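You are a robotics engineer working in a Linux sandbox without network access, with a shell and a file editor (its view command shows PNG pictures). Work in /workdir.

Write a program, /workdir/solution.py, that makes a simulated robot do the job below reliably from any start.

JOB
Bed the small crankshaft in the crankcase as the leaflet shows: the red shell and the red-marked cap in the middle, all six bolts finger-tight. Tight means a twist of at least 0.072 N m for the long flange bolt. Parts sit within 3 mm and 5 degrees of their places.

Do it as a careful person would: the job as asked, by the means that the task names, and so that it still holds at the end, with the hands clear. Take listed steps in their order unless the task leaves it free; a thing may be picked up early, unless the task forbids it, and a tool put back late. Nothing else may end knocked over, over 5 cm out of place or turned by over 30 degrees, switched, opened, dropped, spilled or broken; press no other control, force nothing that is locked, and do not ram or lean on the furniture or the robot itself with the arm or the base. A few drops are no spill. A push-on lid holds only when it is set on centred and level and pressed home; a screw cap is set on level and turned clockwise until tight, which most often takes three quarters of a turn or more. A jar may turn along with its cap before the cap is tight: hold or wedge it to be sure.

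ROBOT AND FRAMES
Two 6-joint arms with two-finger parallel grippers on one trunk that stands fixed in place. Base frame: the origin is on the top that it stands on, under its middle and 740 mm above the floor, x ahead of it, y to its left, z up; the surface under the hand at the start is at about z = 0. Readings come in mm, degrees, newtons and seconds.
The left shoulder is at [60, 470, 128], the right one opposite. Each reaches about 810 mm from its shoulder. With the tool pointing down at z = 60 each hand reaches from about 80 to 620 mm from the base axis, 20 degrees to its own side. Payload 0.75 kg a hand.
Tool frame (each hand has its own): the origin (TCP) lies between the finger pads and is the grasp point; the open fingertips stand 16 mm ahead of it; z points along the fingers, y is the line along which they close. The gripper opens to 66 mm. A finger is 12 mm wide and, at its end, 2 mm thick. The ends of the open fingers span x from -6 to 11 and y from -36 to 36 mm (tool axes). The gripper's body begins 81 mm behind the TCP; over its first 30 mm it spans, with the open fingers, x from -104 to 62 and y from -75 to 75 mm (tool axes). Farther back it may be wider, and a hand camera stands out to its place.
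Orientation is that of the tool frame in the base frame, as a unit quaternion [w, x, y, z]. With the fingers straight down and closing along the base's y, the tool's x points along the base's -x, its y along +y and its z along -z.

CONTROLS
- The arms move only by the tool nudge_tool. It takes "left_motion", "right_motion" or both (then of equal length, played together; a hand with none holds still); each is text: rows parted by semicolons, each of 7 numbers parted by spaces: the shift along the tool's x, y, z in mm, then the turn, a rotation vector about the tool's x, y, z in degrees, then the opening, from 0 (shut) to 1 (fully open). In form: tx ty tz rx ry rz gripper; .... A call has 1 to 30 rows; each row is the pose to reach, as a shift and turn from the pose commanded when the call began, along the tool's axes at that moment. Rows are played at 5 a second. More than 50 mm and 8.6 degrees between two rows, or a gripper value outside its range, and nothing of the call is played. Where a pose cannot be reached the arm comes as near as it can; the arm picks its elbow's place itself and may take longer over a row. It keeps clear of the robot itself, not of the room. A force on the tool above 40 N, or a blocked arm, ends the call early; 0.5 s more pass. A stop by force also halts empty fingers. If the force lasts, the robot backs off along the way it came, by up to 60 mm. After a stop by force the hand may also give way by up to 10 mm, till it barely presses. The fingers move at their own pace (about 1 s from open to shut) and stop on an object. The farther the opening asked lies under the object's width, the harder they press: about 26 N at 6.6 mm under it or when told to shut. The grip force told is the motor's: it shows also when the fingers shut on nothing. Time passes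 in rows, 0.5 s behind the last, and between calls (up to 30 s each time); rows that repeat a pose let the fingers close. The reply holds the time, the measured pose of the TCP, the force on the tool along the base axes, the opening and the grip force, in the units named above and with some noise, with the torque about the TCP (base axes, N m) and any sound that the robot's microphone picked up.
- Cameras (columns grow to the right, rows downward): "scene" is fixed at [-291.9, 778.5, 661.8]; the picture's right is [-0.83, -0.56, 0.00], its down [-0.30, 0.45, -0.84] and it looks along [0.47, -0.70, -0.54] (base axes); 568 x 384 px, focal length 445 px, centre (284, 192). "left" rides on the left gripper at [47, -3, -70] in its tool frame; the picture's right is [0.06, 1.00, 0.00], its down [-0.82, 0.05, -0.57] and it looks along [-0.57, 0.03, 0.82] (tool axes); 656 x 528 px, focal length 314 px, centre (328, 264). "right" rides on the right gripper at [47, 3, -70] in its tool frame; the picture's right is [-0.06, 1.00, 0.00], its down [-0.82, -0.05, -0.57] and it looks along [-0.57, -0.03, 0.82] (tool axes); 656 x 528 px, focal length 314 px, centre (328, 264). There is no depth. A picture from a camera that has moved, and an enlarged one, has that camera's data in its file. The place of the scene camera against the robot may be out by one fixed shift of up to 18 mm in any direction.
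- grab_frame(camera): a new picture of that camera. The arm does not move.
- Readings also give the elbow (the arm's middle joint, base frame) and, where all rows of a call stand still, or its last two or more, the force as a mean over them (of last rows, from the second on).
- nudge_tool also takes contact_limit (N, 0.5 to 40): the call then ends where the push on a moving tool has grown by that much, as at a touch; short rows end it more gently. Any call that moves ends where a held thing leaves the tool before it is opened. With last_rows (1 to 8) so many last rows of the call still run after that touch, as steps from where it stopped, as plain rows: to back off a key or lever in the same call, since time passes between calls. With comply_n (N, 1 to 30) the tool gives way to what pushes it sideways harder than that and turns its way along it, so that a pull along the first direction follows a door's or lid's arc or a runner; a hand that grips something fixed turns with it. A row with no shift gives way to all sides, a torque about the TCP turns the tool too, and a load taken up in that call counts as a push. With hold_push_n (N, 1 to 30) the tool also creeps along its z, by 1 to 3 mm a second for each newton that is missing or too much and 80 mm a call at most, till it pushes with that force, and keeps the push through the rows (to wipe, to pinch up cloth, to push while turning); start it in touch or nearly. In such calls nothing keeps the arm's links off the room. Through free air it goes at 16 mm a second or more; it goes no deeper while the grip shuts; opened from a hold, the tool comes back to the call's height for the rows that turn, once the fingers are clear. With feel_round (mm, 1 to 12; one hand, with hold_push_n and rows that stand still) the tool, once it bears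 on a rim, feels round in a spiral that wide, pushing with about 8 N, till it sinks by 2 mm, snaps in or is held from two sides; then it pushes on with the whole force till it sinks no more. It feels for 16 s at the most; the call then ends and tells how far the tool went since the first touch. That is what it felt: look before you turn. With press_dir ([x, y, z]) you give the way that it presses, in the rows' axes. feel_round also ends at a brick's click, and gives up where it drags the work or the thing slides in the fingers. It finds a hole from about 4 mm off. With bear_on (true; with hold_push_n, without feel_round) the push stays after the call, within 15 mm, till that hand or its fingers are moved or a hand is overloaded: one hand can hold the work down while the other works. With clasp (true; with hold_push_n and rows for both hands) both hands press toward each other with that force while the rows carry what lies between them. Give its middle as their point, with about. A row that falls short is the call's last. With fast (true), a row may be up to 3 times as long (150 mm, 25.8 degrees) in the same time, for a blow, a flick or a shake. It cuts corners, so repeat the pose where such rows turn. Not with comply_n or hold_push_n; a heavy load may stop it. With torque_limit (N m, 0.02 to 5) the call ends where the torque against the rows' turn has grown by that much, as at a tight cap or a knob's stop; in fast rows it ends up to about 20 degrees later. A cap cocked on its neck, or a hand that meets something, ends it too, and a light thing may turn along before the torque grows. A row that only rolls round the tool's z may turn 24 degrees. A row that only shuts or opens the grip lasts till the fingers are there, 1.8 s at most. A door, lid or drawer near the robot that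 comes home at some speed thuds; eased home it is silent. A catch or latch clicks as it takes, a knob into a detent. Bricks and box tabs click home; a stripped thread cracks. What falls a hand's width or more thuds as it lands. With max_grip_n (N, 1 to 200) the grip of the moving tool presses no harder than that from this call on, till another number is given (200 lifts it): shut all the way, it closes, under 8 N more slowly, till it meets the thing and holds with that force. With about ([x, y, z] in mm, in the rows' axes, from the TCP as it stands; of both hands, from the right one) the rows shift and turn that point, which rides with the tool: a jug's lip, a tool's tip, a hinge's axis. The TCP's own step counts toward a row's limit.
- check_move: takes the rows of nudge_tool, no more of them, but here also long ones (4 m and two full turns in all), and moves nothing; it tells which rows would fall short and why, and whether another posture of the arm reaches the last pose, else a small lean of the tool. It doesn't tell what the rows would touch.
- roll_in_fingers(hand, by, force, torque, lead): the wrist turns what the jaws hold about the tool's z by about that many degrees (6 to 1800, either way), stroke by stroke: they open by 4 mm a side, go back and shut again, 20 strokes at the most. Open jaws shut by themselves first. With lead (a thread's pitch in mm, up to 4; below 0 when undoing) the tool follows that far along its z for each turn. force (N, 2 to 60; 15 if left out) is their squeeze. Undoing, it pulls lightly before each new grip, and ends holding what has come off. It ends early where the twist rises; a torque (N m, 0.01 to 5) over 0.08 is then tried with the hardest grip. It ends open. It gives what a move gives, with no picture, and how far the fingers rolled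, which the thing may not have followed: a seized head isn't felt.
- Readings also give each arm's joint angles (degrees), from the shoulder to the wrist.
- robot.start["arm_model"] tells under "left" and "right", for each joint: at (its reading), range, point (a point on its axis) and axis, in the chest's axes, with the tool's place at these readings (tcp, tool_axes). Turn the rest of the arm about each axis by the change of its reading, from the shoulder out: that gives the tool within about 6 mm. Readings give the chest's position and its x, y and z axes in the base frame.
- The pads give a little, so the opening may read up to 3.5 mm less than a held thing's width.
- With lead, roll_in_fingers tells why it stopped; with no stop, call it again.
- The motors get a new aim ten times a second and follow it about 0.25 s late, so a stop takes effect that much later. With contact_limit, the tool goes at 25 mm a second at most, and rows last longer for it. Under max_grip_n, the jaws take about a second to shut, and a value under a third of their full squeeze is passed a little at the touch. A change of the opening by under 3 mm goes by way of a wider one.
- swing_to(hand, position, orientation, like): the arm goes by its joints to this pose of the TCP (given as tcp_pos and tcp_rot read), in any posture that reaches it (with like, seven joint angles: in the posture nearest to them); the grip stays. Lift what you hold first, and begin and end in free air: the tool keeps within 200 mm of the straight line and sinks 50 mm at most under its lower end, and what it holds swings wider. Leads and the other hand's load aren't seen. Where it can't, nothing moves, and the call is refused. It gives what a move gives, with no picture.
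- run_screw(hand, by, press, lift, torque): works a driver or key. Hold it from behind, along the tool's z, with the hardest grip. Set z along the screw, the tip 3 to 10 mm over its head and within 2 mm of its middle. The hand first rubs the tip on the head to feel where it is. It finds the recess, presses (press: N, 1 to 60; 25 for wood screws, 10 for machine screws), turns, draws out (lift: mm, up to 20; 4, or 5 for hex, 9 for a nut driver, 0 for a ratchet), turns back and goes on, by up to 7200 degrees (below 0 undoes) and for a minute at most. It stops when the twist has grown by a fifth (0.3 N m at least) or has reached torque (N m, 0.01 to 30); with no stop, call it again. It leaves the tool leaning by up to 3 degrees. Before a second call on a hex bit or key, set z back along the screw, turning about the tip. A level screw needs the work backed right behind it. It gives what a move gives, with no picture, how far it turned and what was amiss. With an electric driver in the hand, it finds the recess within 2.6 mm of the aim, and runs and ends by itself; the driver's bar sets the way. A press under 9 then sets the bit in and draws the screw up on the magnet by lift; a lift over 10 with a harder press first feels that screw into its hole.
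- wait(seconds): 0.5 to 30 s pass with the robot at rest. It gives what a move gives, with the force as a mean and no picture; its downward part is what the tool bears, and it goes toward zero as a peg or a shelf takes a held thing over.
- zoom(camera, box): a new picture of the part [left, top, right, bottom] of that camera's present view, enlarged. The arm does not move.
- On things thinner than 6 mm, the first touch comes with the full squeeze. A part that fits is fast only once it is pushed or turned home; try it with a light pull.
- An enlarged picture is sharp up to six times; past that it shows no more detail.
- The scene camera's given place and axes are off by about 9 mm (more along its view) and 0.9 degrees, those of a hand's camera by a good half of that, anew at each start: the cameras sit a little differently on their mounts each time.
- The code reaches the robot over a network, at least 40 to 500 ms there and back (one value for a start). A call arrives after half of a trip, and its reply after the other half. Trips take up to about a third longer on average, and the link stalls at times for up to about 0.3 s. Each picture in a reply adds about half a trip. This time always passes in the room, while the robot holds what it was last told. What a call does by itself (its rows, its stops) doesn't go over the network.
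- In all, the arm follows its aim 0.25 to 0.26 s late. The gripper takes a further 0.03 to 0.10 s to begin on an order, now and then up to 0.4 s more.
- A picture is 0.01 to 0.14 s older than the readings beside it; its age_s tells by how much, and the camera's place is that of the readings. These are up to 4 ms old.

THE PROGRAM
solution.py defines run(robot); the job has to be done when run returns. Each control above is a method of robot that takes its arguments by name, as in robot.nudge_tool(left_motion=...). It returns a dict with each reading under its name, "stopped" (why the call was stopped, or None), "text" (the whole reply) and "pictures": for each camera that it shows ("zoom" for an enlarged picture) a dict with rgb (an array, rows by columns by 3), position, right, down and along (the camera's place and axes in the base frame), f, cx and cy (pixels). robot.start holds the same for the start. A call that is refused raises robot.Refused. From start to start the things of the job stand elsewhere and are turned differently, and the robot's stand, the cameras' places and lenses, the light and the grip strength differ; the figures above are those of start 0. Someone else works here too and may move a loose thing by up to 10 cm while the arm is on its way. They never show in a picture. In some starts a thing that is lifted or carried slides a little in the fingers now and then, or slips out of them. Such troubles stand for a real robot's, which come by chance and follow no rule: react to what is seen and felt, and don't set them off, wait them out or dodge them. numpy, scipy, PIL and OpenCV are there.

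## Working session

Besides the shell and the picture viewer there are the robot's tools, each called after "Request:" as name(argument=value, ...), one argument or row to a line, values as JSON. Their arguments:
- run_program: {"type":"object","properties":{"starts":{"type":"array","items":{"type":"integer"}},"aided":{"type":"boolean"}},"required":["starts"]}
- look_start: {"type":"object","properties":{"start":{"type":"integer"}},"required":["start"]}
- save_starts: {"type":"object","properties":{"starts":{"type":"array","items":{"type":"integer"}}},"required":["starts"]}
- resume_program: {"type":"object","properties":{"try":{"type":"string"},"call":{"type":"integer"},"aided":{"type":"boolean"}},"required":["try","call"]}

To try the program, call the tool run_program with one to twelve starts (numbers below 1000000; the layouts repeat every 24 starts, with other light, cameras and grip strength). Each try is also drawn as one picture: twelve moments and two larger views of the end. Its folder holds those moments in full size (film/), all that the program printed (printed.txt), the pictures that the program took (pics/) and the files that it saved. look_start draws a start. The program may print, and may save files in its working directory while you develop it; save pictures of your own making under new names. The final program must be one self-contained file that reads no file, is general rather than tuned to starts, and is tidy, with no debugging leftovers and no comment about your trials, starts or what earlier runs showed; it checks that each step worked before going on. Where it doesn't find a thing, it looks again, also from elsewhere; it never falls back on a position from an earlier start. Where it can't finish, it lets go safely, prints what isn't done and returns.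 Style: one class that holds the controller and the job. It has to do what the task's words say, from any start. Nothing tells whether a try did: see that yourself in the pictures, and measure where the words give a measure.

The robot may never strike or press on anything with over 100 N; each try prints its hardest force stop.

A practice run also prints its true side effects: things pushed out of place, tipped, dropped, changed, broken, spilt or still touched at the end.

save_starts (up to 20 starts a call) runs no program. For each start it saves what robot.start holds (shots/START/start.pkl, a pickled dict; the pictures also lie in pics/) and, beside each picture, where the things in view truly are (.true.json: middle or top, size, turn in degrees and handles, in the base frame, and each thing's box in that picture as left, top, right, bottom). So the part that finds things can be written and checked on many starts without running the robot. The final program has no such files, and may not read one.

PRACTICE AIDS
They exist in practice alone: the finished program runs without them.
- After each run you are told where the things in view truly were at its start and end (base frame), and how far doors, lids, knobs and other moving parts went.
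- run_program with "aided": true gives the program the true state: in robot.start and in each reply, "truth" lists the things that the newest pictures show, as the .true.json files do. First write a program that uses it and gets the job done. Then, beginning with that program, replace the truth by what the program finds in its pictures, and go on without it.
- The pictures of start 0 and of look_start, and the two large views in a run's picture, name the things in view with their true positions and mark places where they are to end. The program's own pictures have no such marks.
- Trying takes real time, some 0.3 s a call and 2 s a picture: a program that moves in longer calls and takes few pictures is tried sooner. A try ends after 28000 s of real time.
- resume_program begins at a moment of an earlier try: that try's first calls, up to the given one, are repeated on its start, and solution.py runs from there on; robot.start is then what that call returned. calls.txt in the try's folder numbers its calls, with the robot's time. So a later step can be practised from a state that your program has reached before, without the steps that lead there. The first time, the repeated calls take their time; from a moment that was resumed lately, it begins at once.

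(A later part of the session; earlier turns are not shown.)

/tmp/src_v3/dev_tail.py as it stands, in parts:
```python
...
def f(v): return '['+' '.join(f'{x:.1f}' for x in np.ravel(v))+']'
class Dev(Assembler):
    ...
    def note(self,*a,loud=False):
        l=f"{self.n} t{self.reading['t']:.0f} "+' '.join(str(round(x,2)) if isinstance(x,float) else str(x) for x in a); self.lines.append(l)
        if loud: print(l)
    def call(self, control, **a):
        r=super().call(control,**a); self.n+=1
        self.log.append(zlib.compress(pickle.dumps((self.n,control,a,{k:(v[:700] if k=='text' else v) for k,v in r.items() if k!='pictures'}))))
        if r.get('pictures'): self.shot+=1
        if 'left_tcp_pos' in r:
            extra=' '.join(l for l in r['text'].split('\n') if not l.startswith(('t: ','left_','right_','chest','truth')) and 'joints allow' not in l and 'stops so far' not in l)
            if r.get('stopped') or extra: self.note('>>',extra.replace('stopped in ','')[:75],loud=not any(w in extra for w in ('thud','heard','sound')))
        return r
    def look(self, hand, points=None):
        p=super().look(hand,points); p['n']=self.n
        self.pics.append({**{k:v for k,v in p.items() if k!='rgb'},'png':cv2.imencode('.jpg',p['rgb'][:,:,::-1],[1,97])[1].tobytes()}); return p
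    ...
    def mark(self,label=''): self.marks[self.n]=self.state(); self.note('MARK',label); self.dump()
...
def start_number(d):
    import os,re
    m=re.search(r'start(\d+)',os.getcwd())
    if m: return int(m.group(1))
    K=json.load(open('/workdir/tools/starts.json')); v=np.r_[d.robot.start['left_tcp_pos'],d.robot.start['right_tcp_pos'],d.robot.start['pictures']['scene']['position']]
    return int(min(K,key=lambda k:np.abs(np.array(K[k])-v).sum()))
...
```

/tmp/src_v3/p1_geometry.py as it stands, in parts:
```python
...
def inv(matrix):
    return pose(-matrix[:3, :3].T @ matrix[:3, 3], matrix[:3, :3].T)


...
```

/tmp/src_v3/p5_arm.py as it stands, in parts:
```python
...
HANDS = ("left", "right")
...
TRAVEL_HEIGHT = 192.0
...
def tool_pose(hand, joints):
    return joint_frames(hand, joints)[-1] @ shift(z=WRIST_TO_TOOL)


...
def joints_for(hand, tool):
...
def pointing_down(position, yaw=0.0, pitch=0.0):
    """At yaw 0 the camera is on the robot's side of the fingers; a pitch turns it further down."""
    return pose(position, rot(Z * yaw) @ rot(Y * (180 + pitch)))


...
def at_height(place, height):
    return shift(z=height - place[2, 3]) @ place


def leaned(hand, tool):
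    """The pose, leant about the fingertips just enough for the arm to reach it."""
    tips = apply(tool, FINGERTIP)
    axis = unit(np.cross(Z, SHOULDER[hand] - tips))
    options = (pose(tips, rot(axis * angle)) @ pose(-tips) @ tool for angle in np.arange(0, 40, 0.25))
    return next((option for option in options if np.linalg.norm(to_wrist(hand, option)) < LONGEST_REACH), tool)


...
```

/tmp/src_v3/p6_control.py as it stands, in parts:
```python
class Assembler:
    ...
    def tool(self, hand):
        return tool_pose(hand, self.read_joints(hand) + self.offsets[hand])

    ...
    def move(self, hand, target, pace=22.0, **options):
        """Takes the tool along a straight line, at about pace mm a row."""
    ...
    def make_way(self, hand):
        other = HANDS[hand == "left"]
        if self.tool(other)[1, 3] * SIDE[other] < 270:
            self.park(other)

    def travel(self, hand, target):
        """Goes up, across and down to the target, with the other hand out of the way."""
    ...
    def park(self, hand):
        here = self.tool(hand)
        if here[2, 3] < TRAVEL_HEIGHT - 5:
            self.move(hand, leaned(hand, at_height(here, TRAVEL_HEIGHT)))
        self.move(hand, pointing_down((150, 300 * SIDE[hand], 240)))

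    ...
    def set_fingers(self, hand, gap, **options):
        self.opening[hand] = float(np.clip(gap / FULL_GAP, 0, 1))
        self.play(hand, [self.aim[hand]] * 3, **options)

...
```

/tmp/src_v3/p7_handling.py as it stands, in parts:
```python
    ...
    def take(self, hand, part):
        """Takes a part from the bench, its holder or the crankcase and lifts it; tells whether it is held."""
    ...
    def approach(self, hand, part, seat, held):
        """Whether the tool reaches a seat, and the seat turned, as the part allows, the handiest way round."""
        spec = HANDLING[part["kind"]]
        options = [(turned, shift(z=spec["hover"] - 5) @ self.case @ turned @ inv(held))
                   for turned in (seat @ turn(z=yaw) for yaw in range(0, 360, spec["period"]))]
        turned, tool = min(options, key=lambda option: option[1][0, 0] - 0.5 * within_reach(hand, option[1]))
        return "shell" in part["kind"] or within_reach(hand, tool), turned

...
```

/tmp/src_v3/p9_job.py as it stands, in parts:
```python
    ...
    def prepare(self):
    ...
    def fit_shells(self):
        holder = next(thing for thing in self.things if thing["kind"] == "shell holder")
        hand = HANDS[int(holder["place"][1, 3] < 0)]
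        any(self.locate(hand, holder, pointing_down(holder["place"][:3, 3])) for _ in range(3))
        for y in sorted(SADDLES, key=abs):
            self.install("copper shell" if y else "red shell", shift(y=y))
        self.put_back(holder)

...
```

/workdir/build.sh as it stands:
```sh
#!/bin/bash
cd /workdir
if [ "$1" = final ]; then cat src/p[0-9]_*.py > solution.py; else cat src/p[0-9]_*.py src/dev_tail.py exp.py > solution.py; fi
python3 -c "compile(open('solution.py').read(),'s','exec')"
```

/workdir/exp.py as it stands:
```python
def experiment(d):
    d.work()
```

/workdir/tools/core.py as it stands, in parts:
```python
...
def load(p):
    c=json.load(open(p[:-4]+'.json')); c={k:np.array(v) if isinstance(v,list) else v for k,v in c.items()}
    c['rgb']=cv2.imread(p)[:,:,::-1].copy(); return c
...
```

```bash
cd /workdir && cat src/p6_control.py; sed -n 1,103p src/p5_arm.py | grep -n "^def \|^[A-Z_]* =" 
```

```text
class Assembler:
    """Drives both arms through the job. Poses are true ones, in the base frame, unless called read."""

    def __init__(self, robot):
        self.robot = robot
        self.reading = robot.start
        self.aim = {hand: self.read_pose(hand) for hand in HANDS}
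        self.aim_known = {hand: False for hand in HANDS}
        self.opening = {hand: 1.0 for hand in HANDS}
        self.load = {hand: 0.0 for hand in HANDS}
        self.extra_push = {hand: np.zeros((2, 6)) for hand in HANDS}
        self.offsets = {hand: np.zeros(6) for hand in HANDS}
        self.read_mount = {hand: inv(self.read_pose(hand)) @ camera_reading(robot.start["pictures"][hand])
                           for hand in HANDS}
        self.finger_mount, self.mount = dict(self.read_mount), dict(self.read_mount)
        self.plain_view = {hand: robot.start["pictures"][hand] for hand in HANDS}
        self.free_twist = {hand: [0.11] for hand in HANDS}
        self.case = None
        self.case_views = []
        self.things = []
        self.crankcase = None

    # ------------------------------------------------------------ readings

    def call(self, control, **arguments):
        reply = getattr(self.robot, control)(**arguments)
        if "left_tcp_pos" in reply:
            self.reading = reply
        return reply

    def read_pose(self, hand):
        w, x, y, z = self.reading[hand + "_tcp_rot"]
        return pose(self.reading[hand + "_tcp_pos"], Rotation.from_quat((x, y, z, w)).as_matrix())

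    def read_joints(self, hand):
        """The joint readings, sharpened by the reading of the tool's pose."""
        joints = np.delete(self.reading[hand + "_joint angles"], 2) * JOINT_SIGNS[hand]
        weights = np.array((0.4, 0.4, 0.4, 0.6, 0.6, 0.6))
        jacobian = tool_jacobian(hand, joints) * weights[:, None]
        error = pose_error(self.read_pose(hand), tool_pose(hand, joints)) * weights
        return joints + np.linalg.solve(jacobian.T @ jacobian + np.eye(6), jacobian.T @ error)

    def tool(self, hand):
        return tool_pose(hand, self.read_joints(hand) + self.offsets[hand])

    def gap(self, hand):
        return self.reading[hand + "_finger_gap"]

    # ------------------------------------------------------------ motion

    def play(self, hand, aims, **options):
        """Plays read poses as rows; tells whether all of them ran."""
        rows, last = [], self.aim[hand]
        for aim in aims:
            step = untwist(inv(last) @ aim)
            longest_turn = 8 if np.abs(step[:5]).max() > 1e-6 else 23
            count = int(max(np.linalg.norm(step[:3]) / 46, np.linalg.norm(step[3:]) / longest_turn)) + 1
            rows += [last @ twist(step * (index + 1) / count) for index in range(count)]
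            last = aim
        while rows:
            steps = [untwist(inv(self.aim[hand]) @ row) for row in rows[:30]]
            count = next((index for index, step in enumerate(steps) if np.linalg.norm(step[3:]) > 156), len(steps))
            reply = self.call("nudge_tool", **{hand + "_motion": as_rows(steps[:count], self.opening[hand])}, **options)
            if reply["stopped"] or "out of reach" in reply["text"]:
                self.aim_known[hand] = False
                self.restore_aim(hand)
                return False
            self.aim[hand], rows = rows[count - 1], rows[count:]
        return True

    def aim_for(self, hand, joints, push=np.zeros(6)):
        """The read pose that holds the joints here, or pushes them (-1..1) just through their friction."""
        sag, friction = sag_and_friction(hand, joints, self.load[hand])
        backward, forward = self.extra_push[hand]
        return tool_pose(hand, joints - sag + (forward - backward) / 2 + push * (friction + (forward + backward) / 2))

    def move(self, hand, target, pace=22.0, **options):
        """Takes the tool along a straight line, at about pace mm a row."""
        self.restore_aim(hand)
        start, here = self.tool(hand), self.read_joints(hand)
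        there = joints_for(hand, target) - self.offsets[hand]
        count = int(max(np.linalg.norm(target[:3, 3] - start[:3, 3]) / pace, np.abs(there - here)[3:].max() / 6)) + 1
        path = [here]
        for share in np.arange(1, count + 1) / count:
            share -= 0.7 * np.sin(2 * np.pi * share) / (2 * np.pi)
            between = tool_pose(hand, here + share * (there - here) + self.offsets[hand])
            between[:3, 3] = start[:3, 3] + share * (target[:3, 3] - start[:3, 3])
            path.append(joints_for(hand, between) - self.offsets[hand])
        pushes = np.tanh(np.diff(path, axis=0) * count / 0.08)
        aims = [self.aim_for(hand, joints, push) for joints, push in zip(path[1:], pushes)]
        return self.play(hand, [self.aim_for(hand, here, pushes[0])] + aims + [aims[-1], self.aim_for(hand, there)],
                         **options)

    def make_way(self, hand):
        other = HANDS[hand == "left"]
        if self.tool(other)[1, 3] * SIDE[other] < 270:
            self.park(other)

    def travel(self, hand, target):
        """Goes up, across and down to the target, with the other hand out of the way."""
        self.make_way(hand)
        here = self.tool(hand)
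        stops = [target]
        if np.linalg.norm((target - here)[:2, 3]) > 8 or np.linalg.norm(pose_error(target, here)[3:]) > 15:
            stops[:0] = [at_height(stop, TRAVEL_HEIGHT) for stop in (here, target) if stop[2, 3] < TRAVEL_HEIGHT - 5]
        return all(self.move(hand, leaned(hand, stop)) for stop in stops)

    def park(self, hand):
        here = self.tool(hand)
        if here[2, 3] < TRAVEL_HEIGHT - 5:
            self.move(hand, leaned(hand, at_height(here, TRAVEL_HEIGHT)))
        self.move(hand, pointing_down((150, 300 * SIDE[hand], 240)))

    def clear(self, hand, target):
        """Whether the arm gets down to this pose without meeting the robot, by its readings and in truth."""
        if not within_reach(hand, target):
            return False
        self.make_way(hand)
        here, there = self.read_joints(hand), joints_for(hand, target)
        path = [at_height(tool_pose(hand, here + share * (there - here)), 215) for share in (0.33, 0.67, 1)]
        rows = [np.zeros(6)]
        for stop in [leaned(hand, stop) for stop in path] + [target, tool_pose(hand, there - self.offsets[hand])]:
            row = untwist(inv(self.aim[hand]) @ stop)
            other_way = row[3:] - 360 * unit(row[3:])
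            row[3:] = min(row[3:], other_way, key=lambda vector: np.linalg.norm(vector - rows[-1][3:]))
            rows.append(row)
        return "fall short" not in self.call("check_move", **{hand + "_motion": as_rows(rows[1:], 1)})["text"]

    def settle(self, hand, target, across=0.35, height=0.8, angle=0.5, tries=30):
        """Works the joints through their friction in short pulses until the tool rests at the target."""
        there = joints_for(hand, target) - self.offsets[hand]
        tolerance = np.r_[np.broadcast_to(across, 2), height, np.broadcast_to(angle, 3)]
        lever = np.abs(tool_jacobian(hand, there) / tolerance[:, None]).max(0)
        friction, learnt = sag_and_friction(hand, there, self.load[hand])[1], self.extra_push[hand]
        for _ in range(tries):
            if (np.abs(pose_error(target, self.tool(hand))) < tolerance).all():
                return True
            here = self.read_joints(hand)
            push = np.where(np.abs(there - here) * lever > 0.4, np.sign(there - here), 0)
            goal = np.where(push, there, here)
            pulse = self.aim_for(hand, goal, push)
            if not self.play(hand, [pulse, pulse, self.aim_for(hand, goal)]):
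                break
            reached = self.read_joints(hand)
            short = np.clip(0.5 * (goal - reached) * push, -0.8 * friction, 0.4 * friction)
            short += 0.12 * friction * ((reached - here) * push < 0.03)
            self.extra_push[hand] = np.clip(self.extra_push[hand] + short * np.stack([push < 0, push > 0]),
                                            -2 * friction, 2.5 * friction)
        self.extra_push[hand] = np.minimum(self.extra_push[hand], learnt)
        return False

    def bear(self, hand, load):
        """Takes up a weight (N) where the tool stands; a negative one presses straight down."""
        here = self.read_joints(hand)
        aims = []
        for self.load[hand] in np.linspace(self.load[hand], load, 4)[1:]:
            aims.append(self.aim_for(hand, here))
        return self.play(hand, aims)

    def restore_aim(self, hand):
        """Rows count from the arm's aim, which a stop leaves unknown: sets one that holds the arm where it is."""
        if not self.aim_known[hand]:
            joints = self.read_joints(hand)
            self.aim[hand] = tool_pose(hand, joints - sag_and_friction(hand, joints, self.load[hand])[0])
            x, y, z, w = Rotation.from_matrix(self.aim[hand][:3, :3]).as_quat().tolist()
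            with contextlib.suppress(self.robot.Refused):
                self.call("swing_to", hand=hand, position=self.aim[hand][:3, 3].tolist(), orientation=[w, x, y, z],
                          like=list(self.reading[hand + "_joint angles"]))
                self.aim_known[hand] = True

    def set_fingers(self, hand, gap, **options):
        self.opening[hand] = float(np.clip(gap / FULL_GAP, 0, 1))
        self.play(hand, [self.aim[hand]] * 3, **options)

    # ------------------------------------------------------------ pictures

    def look(self, hand, points=None):
        """A picture from the resting hand, enlarged to hold the points; "camera" is its true pose."""
        self.call("wait", seconds=0.6)
        if points is None:
            picture = self.call("grab_frame", camera=hand)["pictures"][hand]
        else:
            plain = self.plain_view[hand]
            size = np.array(plain["rgb"].shape[1::-1], float)
            pixels = np.clip(project(plain, apply(inv(self.tool(hand) @ self.mount[hand]), points)), 0, size)
            half = size / 2 * np.clip((np.ptp(pixels, axis=0) / size).max(), 0.25, 1)
            centre = np.clip((pixels.min(0) + pixels.max(0)) / 2, half, size - half)
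            frame = [int(edge) for edge in (*(centre - half), *(centre + half))]
            picture = self.call("zoom", camera=hand, box=frame)["pictures"]["zoom"]
        picture = dict(picture, hand=hand, gap=self.gap(hand))
        picture["joints"] = joints_for(hand, camera_reading(picture) @ inv(self.read_mount[hand]))
        self.orient(picture)
        return picture

    def orient(self, picture):
        hand = picture["hand"]
        picture["tool"] = tool_pose(hand, picture["joints"] + self.offsets[hand])
        picture["camera"] = picture["tool"] @ self.mount[hand]
        picture["fingers"] = (finger_shape(picture["gap"])["hiders"], inv(self.mount[hand]))

    # ------------------------------------------------------------ calibration

    def find_fingers(self, hand):
        """Measures where the camera sits on the hand, from the fingers that it sees."""
        self.set_fingers(hand, 30)
        picture = self.look(hand, apply(self.tool(hand), [(22, y, z) for y in (-38, 38) for z in (-25, 55)]))
        fingers, nominal = finger_shape(picture["gap"]), inv(self.read_mount[hand])
        fits = [fit_model([(picture, ())], fingers, nominal @ pose(start), (5, 5, 7, 0.3, 0.3, 0.3), 4.0, nominal)
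                for start in itertools.product((-6, 0, 6), (-6, 0, 6), (-9, 0, 9))]
        place, share = max(fits, key=lambda fit: fit[1])[:2]
        self.set_fingers(hand, FULL_GAP)
        if share > 0.7:
            self.finger_mount[hand] = self.mount[hand] = inv(place)
        return share > 0.7

    def learn_offsets(self):
        """Solves for the crankcase's pose and the errors of joints and mounts that explain all views of it."""
        def unpack(unknown):
            errors = dict(zip(HANDS, unknown[4:].reshape(2, 12)))
            return (pose(unknown[:3], rot(Z * unknown[3])), {hand: errors[hand][:6] for hand in HANDS},
                    {hand: pose(FINGERTIP) @ twist(errors[hand][6:]) @ pose(-FINGERTIP) @ self.finger_mount[hand]
                     for hand in HANDS})

        def misfit(unknown):
            case, offsets, mount = unpack(unknown)
            errors = [untwist(inv(tool_pose(hand, joints + offsets[hand]) @ mount[hand] @ seen) @ case)
                      / (0.6, 0.6, 0.7, 0.2, 0.25, 0.15) for hand, joints, seen in self.case_views]
            spread = (0.7, 0.7, 0.7, 4, 4, 4, 0.5, 0.1, 0.7, 0.5, 0.5, 0.2)
            return np.r_[np.ravel(errors), (unknown[4:].reshape(2, 12) / spread).ravel(),
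                         (unknown[2] - CASE_HEIGHT) / 0.3]

        start = np.r_[self.case[:3, 3], heading(self.case[:3, 0]),
                      np.ravel([np.r_[self.offsets[hand], np.zeros(6)] for hand in HANDS])]
        self.case, self.offsets, self.mount = unpack(least_squares(misfit, start, loss="soft_l1", f_scale=2.0).x)

    def view_crankcase(self, hand, target):
        """Looks at the crankcase from this pose and learns from it; tells whether it was seen."""
        self.move(hand, target)
        known = any(view[0] == hand for view in self.case_views)
        corners = [(x, y, 0) for x in (-75, 75) for y in (-95, 95)]
        picture = self.look(hand, apply(self.case, corners) if known else None)
        fit = None
        if known:
            fit = fit_model([(picture, [picture["fingers"]])], CASE, inv(picture["camera"]) @ self.case,
                            (5, 5, 5, 2, 2, 2), 5.0)
        if fit is None or fit[1] < 0.6 or fit[2] < 200:
            fit = find_crankcase(picture, picture["camera"], [picture["fingers"]])
        if fit is None:
            return False
        seen = fit[0]
        if (picture["camera"] @ seen)[:3, 0] @ (X if self.case is None else self.case[:3, 0]) < 0:
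            seen = seen @ turn(z=180)
        if self.case is None:
            self.case = picture["camera"] @ seen
        self.case_views.append((hand, picture["joints"], seen))
        self.learn_offsets()
        return True

    def calibrate(self, hand):
        side = SIDE[hand]
        any(self.find_fingers(hand) for _ in range(3))
        stops = ((90, 150, 235, -30), (100, 100, 235, 0), (150, 200, 235, -70), (120, 60, 200, -20), (110, 150, 200, 0),
                 (150, 120, 200, -80))
        if not any(self.view_crankcase(hand, pointing_down((x, y * side, z), yaw * side)) for x, y, z, yaw in stops):
            raise RuntimeError("the crankcase was not found")
        for x, y, z, yaw in ((-25, 70, 110, -30), (0, 90, 100, -80), (-35, 20, 100, 0), (-30, -20, 70, 35),
                             (0, 10, 65, 0), (35, 70, 90, -120)):
            target = pointing_down(self.case[:3, 3] + (x, y * side, z), yaw * side)
            while np.linalg.norm(to_wrist(hand, target)) > LONGEST_REACH - 15:
                target[1, 3] += 5 * side
            self.view_crankcase(hand, target)
        self.park(hand)
6:HANDS = ("left", "right")
7:SIDE = {"left": 1, "right": -1}
8:SHOULDER = {hand: np.array((60.0, 470.0 * SIDE[hand], 128.0)) for hand in HANDS}
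9:JOINT_SIGNS = {"left": np.array((-1, 1, 1, -1, 1, -1)), "right": np.ones(6)}
10:LINKS = (((0, 0, 0), Z), ((0, 0, 0), Y), ((59.5, 0, 300), Y), ((0, 0, 300), Z), ((0, 0, 0), Y), ((0, 0, 0), Z))
12:LONGEST_REACH = 592.0
13:FULL_GAP = 66.0
14:TRAVEL_HEIGHT = 192.0
15:FINGERTIP = np.array((2.8, 0.0, 16.0))
18:def joint_frames(hand, joints):
25:def tool_pose(hand, joints):
29:def tool_jacobian(hand, joints):
38:def to_wrist(hand, tool):
42:def joints_for(hand, tool):
53:def within_reach(hand, tool):
59:def sag_and_friction(hand, joints, load=0.0):
67:def pointing_down(position, yaw=0.0, pitch=0.0):
72:def gripping(tips, yaw=0.0):
77:def upright(place):
81:def at_height(place, height):
85:def leaned(hand, tool):
93:def pose_error(wanted, actual):
97:def camera_reading(picture):
102:def as_rows(steps, opening):
```

```bash
cd /workdir && grep -l "FOUND crankshaft" runs/*/notes.txt | while read f; do echo $f; grep "FOUND crankshaft" $f | head -3; done | tail -40; echo; for d in runs/04[1-7]_*; do if [ -f $d/notes.txt ]; then n=$(grep -c FOUND $d/notes.txt); [ $n != 0 ] && echo $d $(grep FOUND $d/notes.txt | awk '{print $4 $5}' | tr '\n' ' '); fi; done
```

```text
runs/040_start13/notes.txt
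273 t481 FOUND crankshaft [243.6 381.9 43.0] up [-0.0 -0.0 1.0]
runs/044_start110/notes.txt
315 t547 FOUND crankshaft [160.9 31.0 70.1] up [-0.4 -0.0 0.9]
359 t639 FOUND crankshaft [203.8 287.8 41.2] up [0.0 0.0 1.0]
runs/045_start110/notes.txt
304 t522 FOUND crankshaft [208.2 286.2 41.0] up [-0.1 0.0 1.0]
runs/045_start122/notes.txt
275 t480 FOUND crankshaft [236.0 255.8 42.1] up [0.1 -0.0 1.0]
runs/045_start125/notes.txt
251 t454 FOUND crankshaft [282.0 223.6 41.9] up [-0.0 -0.0 1.0]
runs/046_start133/notes.txt
240 t436 FOUND crankshaft [244.7 379.6 42.3] up [0.0 -0.0 1.0]

runs/044_start110 crankshaft[160.9 crankshaft[203.8 narrowcap
runs/044_start115 widecap bolt[137.3 bolt[137.1 bolt[137.2
runs/044_start116 bolt[132.3 bolt[132.3 bolt[132.3 bolt[132.1 bolt[132.2 bolt[132.3 bolt[132.3 bolt[132.3
runs/045_start110 crankshaft[208.2 bolt[3.9
runs/045_start116 bolt[63.5 bolt[63.6 bolt[63.5 bolt[63.7 bolt[63.4 bolt[63.7 bolt[64.3 bolt[291.0 bolt[48.9
runs/045_start122 crankshaft[236.0
runs/045_start125 crankshaft[282.0
runs/046_start131 narrowcap
runs/046_start133 crankshaft[244.7 narrowcap bolt[136.0
```

```bash
cd /workdir
cat > exp_drop.py <<'E'
def drop(d,dist):
    part=next(t for t in d.things if t['kind']=='crankshaft'); hand=HANDS[int(part['place'][1,3]<0)]
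    d.mark('crank')
    for _ in range(4):
        if d.take(hand,part): break
    d.make_way(hand)
    seat=d.approach(hand,part,np.eye(4),part['held'])[1]
    a=at_height(d.tool(hand),TRAVEL_HEIGHT); b=at_height(d.case@seat@inv(part['held']),TRAVEL_HEIGHT)
    L=np.linalg.norm((b-a)[:2,3]); s=max(0,1-(dist+12)/L)
    d.move(hand,leaned(hand,a))
    ja,jb=joints_for(hand,a),joints_for(hand,b); m=tool_pose(hand,ja+s*(jb-ja)); m[:3,3]=a[:3,3]+s*(b-a)[:3,3]
    d.move(hand,m)
    d.opening[hand]=50/66; d.load[hand]=0.0
    d.move(hand,b,12); d.call('wait',seconds=2)
    d.note('DROP',dist,round(L),f(m[:3,3]),loud=True)
    part['place']=d.tool(hand)@part['held']; part['held']=None; d.set_fingers(hand,66)
    d.mark('dropped')
    for x,y,z,yaw in ((-50,-40,290,0),(-50,50,290,0),(-30,-50,230,0),(-30,50,230,0),(-20,100,230,-45),(20,60,230,-90)):
        d.travel(hand,pointing_down((m[0,3]+x,m[1,3]+y,z),yaw)); d.look(hand)
    d.park(hand)
def experiment(d):
    d.prepare(); d.fit_shells()
    drop(d,[30,50,70,85,100,115,130,150,175,200][start_number(d)%10])
E
cp exp.py exp_work.py; cp exp_drop.py exp.py; ./build.sh
```

```text
(no output)
```

Request:
run_program(
  starts=[0,1,2,3,4,5,6,7,8,9],
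  aided=true,
)

```text
start 0: the program ran to its end; ended at 596 s after 328 calls; force stops 0; side effects: none; picture: runs/048_start0/film.png
truly, at the start (base frame, mm): small crankshaft middle [281.0, 310.0, 42.0], turned -94.0 degrees; copper bearing shell middle [51.0, 317.0, 21.0], turned -54.0 degrees; narrow main cap middle [226.0, -263.0, 14.0], turned -58.0 degrees; red bearing shell middle [112.0, 232.0, 21.0], turned -54.0 degrees; wide main cap middle [248.0, -192.0, 14.0], turned -120.0 degrees; copper bearing shell middle [82.0, 274.0, 21.0], turned -54.0 degrees; narrow main cap middle [206.0, -374.0, 14.0], turned -69.0 degrees; long flange bolt middle [70.0, -208.0, 29.0], turned -83.0 degrees; long flange bolt middle [76.0, -254.0, 29.0], turned -83.0 degrees; long flange bolt middle [82.0, -299.0, 29.0], turned -83.0 degrees; grey bench bin middle [590.0, 450.0, 38.0], turned -94.0 degrees; crankshaft holder middle [281.0, 301.0, 19.0], turned -94.0 degrees; leaflet middle [430.0, -146.0, 133.0], turned -98.0 degrees; long bolt holder middle [53.0, -257.0, 15.0], turned -83.0 degrees; shell holder middle [82.0, 274.0, 12.0], turned -54.0 degrees
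truly, at the end (base frame, mm): small crankshaft middle [134.0, 23.0, 90.0], turned -74.0 degrees; copper bearing shell middle [160.0, -86.0, 63.0], turned -90.0 degrees; narrow main cap middle [226.0, -263.0, 14.0], turned -58.0 degrees; red bearing shell middle [159.0, -16.0, 64.0], turned -90.0 degrees; wide main cap middle [248.0, -192.0, 14.0], turned -120.0 degrees; copper bearing shell middle [160.0, 46.0, 64.0], turned -90.0 degrees; narrow main cap middle [206.0, -374.0, 14.0], turned -69.0 degrees; long flange bolt middle [25.0, -214.0, 29.0], turned -83.0 degrees; long flange bolt middle [70.0, -208.0, 29.0], turned -83.0 degrees; long flange bolt middle [31.0, -260.0, 29.0], turned -83.0 degrees; long flange bolt middle [76.0, -254.0, 29.0], turned -83.0 degrees; long flange bolt middle [36.0, -305.0, 29.0], turned -83.0 degrees; long flange bolt middle [82.0, -299.0, 29.0], turned -83.0 degrees; shell holder middle [82.0, 274.0, 12.0], turned -54.0 degrees; long bolt holder middle [53.0, -257.0, 15.0], turned -83.0 degrees; crankshaft holder middle [280.0, 301.0, 19.0], turned -94.0 degrees
164 t308 SLID shell holder [-9.0 -12.0 0.0 0.0 0.0 20.0] True
164 t308 taken copper shell False 65.6
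249 t455  held copper shell 0.82 [-0.9 -0.3 1.6 -0.2 3.5 -0.1]
281 t511 SLID shell holder [14.1 7.4 0.0 0.0 0.0 -19.6] True
308 t562 DROP 30 342 [182.3 20.4 192.0]
real 594 cpu 44 MB 258

start 1: the program ran to its end; ended at 469 s after 273 calls; force stops 0; side effects: none; picture: runs/048_start1/film.png
truly, at the start (base frame, mm): small crankshaft middle [233.0, 312.0, 42.0], turned -103.0 degrees; copper bearing shell middle [75.0, 246.0, 21.0], turned -121.0 degrees; narrow main cap middle [159.0, -199.0, 14.0], turned -110.0 degrees; red bearing shell middle [21.0, 157.0, 21.0], turned -121.0 degrees; wide main cap middle [268.0, -183.0, 14.0], turned -59.0 degrees; copper bearing shell middle [48.0, 202.0, 21.0], turned -121.0 degrees; narrow main cap middle [229.0, -263.0, 14.0], turned -63.0 degrees; long flange bolt middle [-5.0, -180.0, 29.0], turned -74.0 degrees; long flange bolt middle [39.0, -167.0, 29.0], turned -74.0 degrees; long flange bolt middle [7.0, -224.0, 29.0], turned -74.0 degrees; long flange bolt middle [51.0, -211.0, 29.0], turned -74.0 degrees; long flange bolt middle [19.0, -268.0, 29.0], turned -74.0 degrees; long flange bolt middle [64.0, -256.0, 29.0], turned -74.0 degrees; crankshaft holder middle [231.0, 303.0, 19.0], turned -103.0 degrees; grey bench bin middle [590.0, 450.0, 38.0], turned -94.0 degrees; leaflet middle [469.0, -54.0, 133.0], turned -91.0 degrees
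truly, at the end (base frame, mm): small crankshaft middle [159.0, 50.0, 88.0], turned -126.0 degrees; copper bearing shell middle [160.0, -87.0, 63.0], turned -90.0 degrees; narrow main cap middle [159.0, -199.0, 14.0], turned -110.0 degrees; red bearing shell middle [160.0, -23.0, 63.0], turned -90.0 degrees; wide main cap middle [268.0, -183.0, 14.0], turned -59.0 degrees; copper bearing shell middle [160.0, 2.0, 43.0], turned -52.0 degrees; narrow main cap middle [229.0, -263.0, 14.0], turned -63.0 degrees; long flange bolt middle [-5.0, -180.0, 29.0], turned -74.0 degrees; long flange bolt middle [39.0, -167.0, 29.0], turned -74.0 degrees; long flange bolt middle [7.0, -224.0, 29.0], turned -74.0 degrees; long flange bolt middle [51.0, -211.0, 29.0], turned -74.0 degrees; long flange bolt middle [19.0, -268.0, 29.0], turned -74.0 degrees; long flange bolt middle [64.0, -256.0, 29.0], turned -74.0 degrees; crankshaft holder middle [231.0, 303.0, 19.0], turned -103.0 degrees; long bolt holder middle [29.0, -218.0, 15.0], turned -74.0 degrees; shell holder middle [48.0, 201.0, 12.0], turned -121.0 degrees
167 t306 LEVEL copper shell 25.72
253 t440 DROP 50 330 [176.2 40.0 192.0]
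real 501 cpu 47 MB 260

start 2: the program ran to its end; ended at 595 s after 281 calls; force stops 0; side effects: none; picture: runs/048_start2/film.png
truly, at the start (base frame, mm): small crankshaft middle [237.0, 268.0, 42.0], turned -117.0 degrees; copper bearing shell middle [80.0, 209.0, 21.0], turned -119.0 degrees; narrow main cap middle [167.0, -288.0, 14.0], turned -65.0 degrees; red bearing shell middle [30.0, 118.0, 21.0], turned -119.0 degrees; wide main cap middle [200.0, -190.0, 14.0], turned -75.0 degrees; copper bearing shell middle [55.0, 164.0, 21.0], turned -119.0 degrees; narrow main cap middle [255.0, -372.0, 14.0], turned -51.0 degrees; leaflet middle [398.0, -81.0, 133.0], turned -82.0 degrees; crankshaft holder middle [233.0, 260.0, 19.0], turned -117.0 degrees; long bolt holder middle [52.0, -265.0, 15.0], turned -76.0 degrees; grey bench bin middle [590.0, 450.0, 38.0], turned -94.0 degrees
truly, at the end (base frame, mm): small crankshaft middle [162.0, 75.0, 70.0], turned -108.0 degrees; copper bearing shell middle [160.0, -87.0, 63.0], turned -90.0 degrees; narrow main cap middle [167.0, -288.0, 14.0], turned -65.0 degrees; red bearing shell middle [159.0, -20.0, 64.0], turned -90.0 degrees; wide main cap middle [200.0, -190.0, 14.0], turned -75.0 degrees; copper bearing shell middle [160.0, 45.0, 63.0], turned -90.0 degrees; narrow main cap middle [255.0, -372.0, 14.0], turned -51.0 degrees; long flange bolt middle [19.0, -226.0, 29.0], turned -76.0 degrees; long flange bolt middle [63.0, -215.0, 29.0], turned -76.0 degrees; long flange bolt middle [30.0, -271.0, 29.0], turned -76.0 degrees; long flange bolt middle [75.0, -260.0, 29.0], turned -76.0 degrees; long flange bolt middle [41.0, -316.0, 29.0], turned -76.0 degrees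; long flange bolt middle [86.0, -304.0, 29.0], turned -76.0 degrees; long bolt holder middle [52.0, -265.0, 15.0], turned -76.0 degrees; crankshaft holder middle [232.0, 260.0, 19.0], turned -117.0 degrees; shell holder middle [55.0, 163.0, 12.0], turned -119.0 degrees
178 t392 LEVEL copper shell -20.42
261 t556 DROP 70 287 [186.9 62.3 192.0]
real 573 cpu 44 MB 258

start 3: the program ran to its end; ended at 553 s after 254 calls; force stops 0; side effects: none; picture: runs/048_start3/film.png
truly, at the start (base frame, mm): small crankshaft middle [231.0, 415.0, 42.0], turned -65.0 degrees; copper bearing shell middle [39.0, 258.0, 21.0], turned -95.0 degrees; narrow main cap middle [207.0, -182.0, 14.0], turned -77.0 degrees; red bearing shell middle [29.0, 155.0, 21.0], turned -95.0 degrees; wide main cap middle [257.0, -88.0, 14.0], turned -109.0 degrees; copper bearing shell middle [34.0, 206.0, 21.0], turned -95.0 degrees; narrow main cap middle [202.0, -272.0, 14.0], turned -62.0 degrees; long flange bolt middle [61.0, -240.0, 29.0], turned -102.0 degrees; leaflet middle [460.0, 7.0, 133.0], turned -103.0 degrees; crankshaft holder middle [235.0, 406.0, 19.0], turned -65.0 degrees; long bolt holder middle [48.0, -190.0, 15.0], turned -102.0 degrees; shell holder middle [34.0, 206.0, 12.0], turned -95.0 degrees
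truly, at the end (base frame, mm): small crankshaft middle [159.0, 208.0, 58.0], turned -95.0 degrees; copper bearing shell middle [160.0, 14.0, 63.0], turned -90.0 degrees; narrow main cap middle [207.0, -182.0, 14.0], turned -77.0 degrees; red bearing shell middle [160.0, 80.0, 63.0], turned -90.0 degrees; wide main cap middle [257.0, -88.0, 14.0], turned -109.0 degrees; copper bearing shell middle [159.0, 139.0, 64.0], turned -90.0 degrees; narrow main cap middle [202.0, -272.0, 14.0], turned -62.0 degrees; long flange bolt middle [36.0, -140.0, 29.0], turned -102.0 degrees; long flange bolt middle [81.0, -150.0, 29.0], turned -102.0 degrees; long flange bolt middle [26.0, -185.0, 29.0], turned -102.0 degrees; long flange bolt middle [71.0, -195.0, 29.0], turned -102.0 degrees; long flange bolt middle [16.0, -230.0, 29.0], turned -102.0 degrees; long flange bolt middle [61.0, -240.0, 29.0], turned -102.0 degrees; crankshaft holder middle [235.0, 406.0, 19.0], turned -65.0 degrees; long bolt holder middle [48.0, -190.0, 15.0], turned -102.0 degrees; shell holder middle [33.0, 206.0, 12.0], turned -95.0 degrees
234 t513 DROP 85 335 [179.9 174.7 192.0]
real 557 cpu 49 MB 261

start 4: the program ran to its end; ended at 538 s after 327 calls; force stops 0; side effects: none; picture: runs/048_start4/film.png
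truly, at the start (base frame, mm): small crankshaft middle [210.0, 255.0, 42.0], turned -103.0 degrees; copper bearing shell middle [61.0, 310.0, 21.0], turned -120.0 degrees; narrow main cap middle [226.0, -237.0, 14.0], turned -83.0 degrees; red bearing shell middle [9.0, 220.0, 21.0], turned -120.0 degrees; wide main cap middle [228.0, -172.0, 14.0], turned -68.0 degrees; copper bearing shell middle [35.0, 265.0, 21.0], turned -120.0 degrees; narrow main cap middle [278.0, -371.0, 14.0], turned -115.0 degrees; long flange bolt middle [54.0, -261.0, 29.0], turned -65.0 degrees; long flange bolt middle [116.0, -283.0, 29.0], turned -65.0 degrees; long flange bolt middle [94.0, -344.0, 29.0], turned -65.0 degrees; long flange bolt middle [135.0, -324.0, 29.0], turned -65.0 degrees; crankshaft holder middle [208.0, 246.0, 19.0], turned -103.0 degrees; long bolt holder middle [95.0, -293.0, 15.0], turned -65.0 degrees; grey bench bin middle [590.0, 450.0, 38.0], turned -94.0 degrees; leaflet middle [450.0, -66.0, 133.0], turned -105.0 degrees
truly, at the end (base frame, mm): small crankshaft middle [185.0, 126.0, 61.0], turned -106.0 degrees; copper bearing shell middle [160.0, -87.0, 63.0], turned -90.0 degrees; narrow main cap middle [226.0, -237.0, 14.0], turned -83.0 degrees; red bearing shell middle [161.0, -20.0, 64.0], turned -90.0 degrees; wide main cap middle [228.0, -172.0, 14.0], turned -68.0 degrees; narrow main cap middle [278.0, -371.0, 14.0], turned -115.0 degrees; long flange bolt middle [54.0, -261.0, 29.0], turned -65.0 degrees; long flange bolt middle [96.0, -241.0, 29.0], turned -65.0 degrees; long flange bolt middle [74.0, -303.0, 29.0], turned -65.0 degrees; long flange bolt middle [116.0, -283.0, 29.0], turned -65.0 degrees; long flange bolt middle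 [94.0, -344.0, 29.0], turned -65.0 degrees; long flange bolt middle [135.0, -324.0, 29.0], turned -65.0 degrees; long bolt holder middle [95.0, -293.0, 15.0], turned -65.0 degrees; crankshaft holder middle [214.0, 248.0, 19.0], turned -101.0 degrees; shell holder middle [35.0, 266.0, 12.0], turned -121.0 degrees; leaflet middle [450.0, -66.0, 133.0], turned -105.0 degrees
156 t271 SLID shell holder [8.0 -12.7 0.0 0.0 0.0 -20.0] True
156 t271 taken copper shell False 65.5
180 t311  held copper shell 0.84 [2.7 0.0 -3.6 0.0 -4.2 -0.1]
207 t348 LEVEL copper shell 21.72
285 t470 SLID shell holder [-12.3 8.5 0.0 0.0 0.0 19.7] True
307 t509 DROP 100 269 [187.9 91.8 192.0]
real 558 cpu 45 MB 258

start 5: the program ran to its end; ended at 523 s after 279 calls; force stops 0; side effects: none; picture: runs/048_start5/film.png
truly, at the start (base frame, mm): small crankshaft middle [277.0, 236.0, 42.0], turned -88.0 degrees; copper bearing shell middle [20.0, 250.0, 21.0], turned -84.0 degrees; narrow main cap middle [294.0, -289.0, 14.0], turned -81.0 degrees; red bearing shell middle [32.0, 146.0, 21.0], turned -84.0 degrees; wide main cap middle [298.0, -160.0, 14.0], turned -68.0 degrees; copper bearing shell middle [26.0, 198.0, 21.0], turned -84.0 degrees; narrow main cap middle [250.0, -364.0, 14.0], turned -79.0 degrees; long flange bolt middle [16.0, -206.0, 29.0], turned -115.0 degrees; long flange bolt middle [58.0, -226.0, 29.0], turned -115.0 degrees; long flange bolt middle [-3.0, -248.0, 29.0], turned -115.0 degrees; long flange bolt middle [38.0, -268.0, 29.0], turned -115.0 degrees; long flange bolt middle [-23.0, -289.0, 29.0], turned -115.0 degrees; long flange bolt middle [18.0, -309.0, 29.0], turned -115.0 degrees; leaflet middle [463.0, -107.0,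 133.0], turned -91.0 degrees; crankshaft holder middle [277.0, 227.0, 19.0], turned -88.0 degrees; grey bench bin middle [590.0, 450.0, 38.0], turned -94.0 degrees
truly, at the end (base frame, mm): small crankshaft middle [269.0, 120.0, 26.0], turned -61.0 degrees; copper bearing shell middle [160.0, -86.0, 63.0], turned -90.0 degrees; narrow main cap middle [294.0, -289.0, 14.0], turned -81.0 degrees; red bearing shell middle [160.0, -21.0, 63.0], turned -90.0 degrees; wide main cap middle [298.0, -160.0, 14.0], turned -68.0 degrees; copper bearing shell middle [160.0, 46.0, 63.0], turned -90.0 degrees; narrow main cap middle [250.0, -364.0, 14.0], turned -79.0 degrees; long flange bolt middle [16.0, -206.0, 29.0], turned -115.0 degrees; long flange bolt middle [58.0, -226.0, 29.0], turned -115.0 degrees; long flange bolt middle [-3.0, -248.0, 29.0], turned -115.0 degrees; long flange bolt middle [38.0, -268.0, 29.0], turned -115.0 degrees; long flange bolt middle [-23.0, -289.0, 29.0], turned -115.0 degrees; long flange bolt middle [18.0, -309.0, 29.0], turned -115.0 degrees; long bolt holder middle [17.0, -258.0, 15.0], turned -115.0 degrees; shell holder middle [26.0, 197.0, 12.0], turned -83.0 degrees; crankshaft holder middle [316.0, 234.0, 19.0], turned -64.0 degrees
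259 t489 DROP 115 272 [219.0 92.6 192.0]
real 540 cpu 49 MB 258

start 6: the program ran to its end; ended at 474 s after 265 calls; force stops 0; side effects: none; picture: runs/048_start6/film.png
truly, at the start (base frame, mm): small crankshaft middle [195.0, 285.0, 42.0], turned -78.0 degrees; copper bearing shell middle [19.0, 243.0, 21.0], turned -61.0 degrees; narrow main cap middle [184.0, -198.0, 14.0], turned -62.0 degrees; red bearing shell middle [70.0, 153.0, 21.0], turned -61.0 degrees; wide main cap middle [272.0, -191.0, 14.0], turned -93.0 degrees; copper bearing shell middle [44.0, 198.0, 21.0], turned -61.0 degrees; narrow main cap middle [204.0, -271.0, 14.0], turned -110.0 degrees; long flange bolt middle [36.0, -202.0, 29.0], turned -111.0 degrees; long flange bolt middle [19.0, -245.0, 29.0], turned -111.0 degrees; long flange bolt middle [62.0, -262.0, 29.0], turned -111.0 degrees; long flange bolt middle [2.0, -288.0, 29.0], turned -111.0 degrees; long flange bolt middle [45.0, -305.0, 29.0], turned -111.0 degrees; crankshaft holder middle [197.0, 275.0, 19.0], turned -78.0 degrees; leaflet middle [477.0, -72.0, 133.0], turned -76.0 degrees; long bolt holder middle [41.0, -254.0, 15.0], turned -111.0 degrees; grey bench bin middle [590.0, 450.0, 38.0], turned -94.0 degrees
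truly, at the end (base frame, mm): small crankshaft middle [156.0, 127.0, 49.0], turned -88.0 degrees; copper bearing shell middle [160.0, -86.0, 63.0], turned -90.0 degrees; narrow main cap middle [184.0, -198.0, 14.0], turned -62.0 degrees; red bearing shell middle [160.0, -20.0, 63.0], turned -90.0 degrees; wide main cap middle [272.0, -191.0, 14.0], turned -93.0 degrees; copper bearing shell middle [160.0, 52.0, 63.0], turned -90.0 degrees; narrow main cap middle [204.0, -271.0, 14.0], turned -110.0 degrees; long flange bolt middle [36.0, -202.0, 29.0], turned -111.0 degrees; long flange bolt middle [79.0, -219.0, 29.0], turned -111.0 degrees; long flange bolt middle [19.0, -245.0, 29.0], turned -111.0 degrees; long flange bolt middle [62.0, -262.0, 29.0], turned -111.0 degrees; long flange bolt middle [2.0, -288.0, 29.0], turned -111.0 degrees; long flange bolt middle [45.0, -305.0, 29.0], turned -111.0 degrees; crankshaft holder middle [206.0, 275.0, 19.0], turned -72.0 degrees; long bolt holder middle [41.0, -254.0, 15.0], turned -111.0 degrees; shell holder middle [45.0, 197.0, 12.0], turned -61.0 degrees
245 t442 DROP 130 298 [177.9 122.5 192.0]
real 519 cpu 47 MB 258

start 7: the program ran to its end; ended at 507 s after 316 calls; force stops 0; side effects: none; picture: runs/048_start7/film.png
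truly, at the start (base frame, mm): small crankshaft middle [226.0, 350.0, 42.0], turned -65.0 degrees; copper bearing shell middle [20.0, 312.0, 21.0], turned -83.0 degrees; narrow main cap middle [155.0, -191.0, 14.0], turned -63.0 degrees; red bearing shell middle [33.0, 209.0, 21.0], turned -83.0 degrees; wide main cap middle [242.0, -173.0, 14.0], turned -128.0 degrees; copper bearing shell middle [27.0, 260.0, 21.0], turned -83.0 degrees; narrow main cap middle [332.0, -232.0, 14.0], turned -66.0 degrees; long flange bolt middle [10.0, -195.0, 29.0], turned -105.0 degrees; long flange bolt middle [55.0, -206.0, 29.0], turned -105.0 degrees; long flange bolt middle [-1.0, -239.0, 29.0], turned -105.0 degrees; long flange bolt middle [43.0, -251.0, 29.0], turned -105.0 degrees; long flange bolt middle [-13.0, -284.0, 29.0], turned -105.0 degrees; long flange bolt middle [31.0, -295.0, 29.0], turned -105.0 degrees; leaflet middle [446.0, 65.0, 133.0], turned -94.0 degrees; crankshaft holder middle [230.0, 341.0, 19.0], turned -65.0 degrees; long bolt holder middle [21.0, -245.0, 15.0], turned -105.0 degrees
truly, at the end (base frame, mm): small crankshaft middle [246.0, 222.0, 26.0], turned -17.0 degrees; copper bearing shell middle [160.0, -36.0, 63.0], turned -90.0 degrees; narrow main cap middle [155.0, -191.0, 14.0], turned -63.0 degrees; red bearing shell middle [159.0, 30.0, 64.0], turned -90.0 degrees; wide main cap middle [242.0, -173.0, 14.0], turned -128.0 degrees; copper bearing shell middle [160.0, 96.0, 63.0], turned -90.0 degrees; narrow main cap middle [332.0, -232.0, 14.0], turned -66.0 degrees; long flange bolt middle [10.0, -195.0, 29.0], turned -105.0 degrees; long flange bolt middle [55.0, -206.0, 29.0], turned -105.0 degrees; long flange bolt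 middle [-1.0, -239.0, 29.0], turned -105.0 degrees; long flange bolt middle [43.0, -251.0, 29.0], turned -105.0 degrees; long flange bolt middle [-13.0, -284.0, 29.0], turned -105.0 degrees; long flange bolt middle [31.0, -295.0, 29.0], turned -105.0 degrees; crankshaft holder middle [230.0, 341.0, 19.0], turned -65.0 degrees; long bolt holder middle [21.0, -245.0, 15.0], turned -105.0 degrees; shell holder middle [29.0, 260.0, 12.0], turned -82.0 degrees
176 t286 SLID shell holder [-6.4 -13.6 0.0 0.0 0.0 20.0] True
176 t286 taken copper shell False 65.9
277 t441 SLID shell holder [11.2 9.5 0.0 0.0 0.0 -20.3] True
296 t478 DROP 150 320 [192.4 191.4 192.0]
real 556 cpu 52 MB 258

start 8: the program ran to its end; ended at 521 s after 280 calls; force stops 0; side effects: none; picture: runs/048_start8/film.png
truly, at the start (base frame, mm): small crankshaft middle [237.0, 389.0, 42.0], turned -124.0 degrees; copper bearing shell middle [-3.0, 327.0, 21.0], turned -54.0 degrees; narrow main cap middle [132.0, -108.0, 14.0], turned -110.0 degrees; red bearing shell middle [59.0, 243.0, 21.0], turned -54.0 degrees; wide main cap middle [249.0, -111.0, 14.0], turned -69.0 degrees; copper bearing shell middle [28.0, 285.0, 21.0], turned -54.0 degrees; narrow main cap middle [209.0, -237.0, 14.0], turned -127.0 degrees; long flange bolt middle [4.0, -129.0, 29.0], turned -90.0 degrees; long flange bolt middle [50.0, -129.0, 29.0], turned -90.0 degrees; long flange bolt middle [4.0, -175.0, 29.0], turned -90.0 degrees; long flange bolt middle [50.0, -175.0, 29.0], turned -90.0 degrees; long flange bolt middle [5.0, -221.0, 29.0], turned -90.0 degrees; long flange bolt middle [51.0, -221.0, 29.0], turned -90.0 degrees; leaflet middle [475.0, 191.0, 133.0], turned -84.0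 degrees; crankshaft holder middle [231.0, 381.0, 19.0], turned -124.0 degrees; long bolt holder middle [27.0, -175.0, 15.0], turned -90.0 degrees
truly, at the end (base frame, mm): small crankshaft middle [237.0, 389.0, 42.0], turned -124.0 degrees; copper bearing shell middle [160.0, 14.0, 63.0], turned 90.0 degrees; narrow main cap middle [132.0, -108.0, 14.0], turned -110.0 degrees; red bearing shell middle [160.0, 80.0, 63.0], turned -90.0 degrees; wide main cap middle [249.0, -111.0, 14.0], turned -69.0 degrees; copper bearing shell middle [160.0, 146.0, 63.0], turned -90.0 degrees; narrow main cap middle [209.0, -237.0, 14.0], turned -127.0 degrees; long flange bolt middle [4.0, -129.0, 29.0], turned -90.0 degrees; long flange bolt middle [50.0, -129.0, 29.0], turned -90.0 degrees; long flange bolt middle [4.0, -175.0, 29.0], turned -90.0 degrees; long flange bolt middle [50.0, -175.0, 29.0], turned -90.0 degrees; long flange bolt middle [5.0, -221.0, 29.0], turned -90.0 degrees; long flange bolt middle [51.0, -221.0, 29.0], turned -90.0 degrees; crankshaft holder middle [231.0, 381.0, 19.0], turned -124.0 degrees; long bolt holder middle [27.0, -175.0, 15.0], turned -90.0 degrees; shell holder middle [27.0, 287.0, 12.0], turned -53.0 degrees
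173 t329 SLID shell holder [-12.5 -8.2 0.0 0.0 0.0 20.0] True
173 t329 taken copper shell False 65.9
260 t486 SLID shell holder [12.6 3.5 0.0 0.0 0.0 -19.8] True
277 t515 >> row 12 (left hand): the held thing left the tool; the commanded pose is now
278 t516 taken crankshaft False 0.0
iment(d) | drop(d,[30,50,70,85,100,115,130,150,175,200][start_number(d)%10]) | if d.take(hand,part): break | (h,t); self.note('taken',t['kind'],r,self.gap(h),loud=not r); return r | not self.locate(hand, part["in"] or part, self.grasps(hand, part)[0]): | NTS[thing["kind"]][0] * X, FOOTPRINTS[thing["kind"]][1] * Y, 1.3, 2.6) | KeyError: 'crankshaft'
real 582 cpu 59 MB 258

start 9: the program ran to its end; ended at 572 s after 353 calls; force stops 0; side effects: none; picture: runs/048_start9/film.png
truly, at the start (base frame, mm): small crankshaft middle [252.0, 315.0, 42.0], turned -115.0 degrees; copper bearing shell middle [125.0, 335.0, 21.0], turned -92.0 degrees; narrow main cap middle [246.0, -292.0, 14.0], turned -76.0 degrees; red bearing shell middle [121.0, 231.0, 21.0], turned -92.0 degrees; wide main cap middle [201.0, -168.0, 14.0], turned -88.0 degrees; copper bearing shell middle [123.0, 283.0, 21.0], turned -92.0 degrees; narrow main cap middle [315.0, -352.0, 14.0], turned -116.0 degrees; long flange bolt middle [69.0, -189.0, 29.0], turned -115.0 degrees; long flange bolt middle [111.0, -208.0, 29.0], turned -115.0 degrees; long flange bolt middle [50.0, -231.0, 29.0], turned -115.0 degrees; long flange bolt middle [92.0, -250.0, 29.0], turned -115.0 degrees; long flange bolt middle [31.0, -272.0, 29.0], turned -115.0 degrees; long flange bolt middle [72.0, -292.0, 29.0], turned -115.0 degrees; leaflet middle [403.0, -57.0, 133.0], turned -89.0 degrees; crankshaft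 holder middle [248.0, 307.0, 19.0], turned -115.0 degrees; shell holder middle [123.0, 283.0, 12.0], turned -92.0 degrees
truly, at the end (base frame, mm): small crankshaft middle [232.0, 211.0, 34.0], turned -111.0 degrees; copper bearing shell middle [160.0, -87.0, 63.0], turned -90.0 degrees; narrow main cap middle [246.0, -292.0, 14.0], turned -76.0 degrees; red bearing shell middle [160.0, -21.0, 63.0], turned -90.0 degrees; wide main cap middle [201.0, -168.0, 14.0], turned -88.0 degrees; copper bearing shell middle [160.0, 46.0, 63.0], turned -90.0 degrees; narrow main cap middle [315.0, -352.0, 14.0], turned -116.0 degrees; long flange bolt middle [69.0, -189.0, 29.0], turned -115.0 degrees; long flange bolt middle [111.0, -208.0, 29.0], turned -115.0 degrees; long flange bolt middle [50.0, -231.0, 29.0], turned -115.0 degrees; long flange bolt middle [92.0, -250.0, 29.0], turned -115.0 degrees; long flange bolt middle [31.0, -272.0, 29.0], turned -115.0 degrees; long flange bolt middle [72.0, -292.0, 29.0], turned -115.0 degrees; shell holder middle [123.0, 282.0, 12.0], turned -92.0 degrees; long bolt holder middle [71.0, -240.0, 15.0], turned -115.0 degrees; crankshaft holder middle [253.0, 307.0, 19.0], turned -111.0 degrees
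124 t248 LEVEL red shell 13.52
198 t317 SLID shell holder [13.3 -26.9 0.0 0.0 0.0 -20.0] True
198 t317 taken copper shell False 65.7
304 t490 SLID shell holder [-23.8 21.4 0.0 0.0 0.0 19.9] True
333 t539 DROP 200 336 [212.5 187.4 192.0]
real 591 cpu 49 MB 260
```

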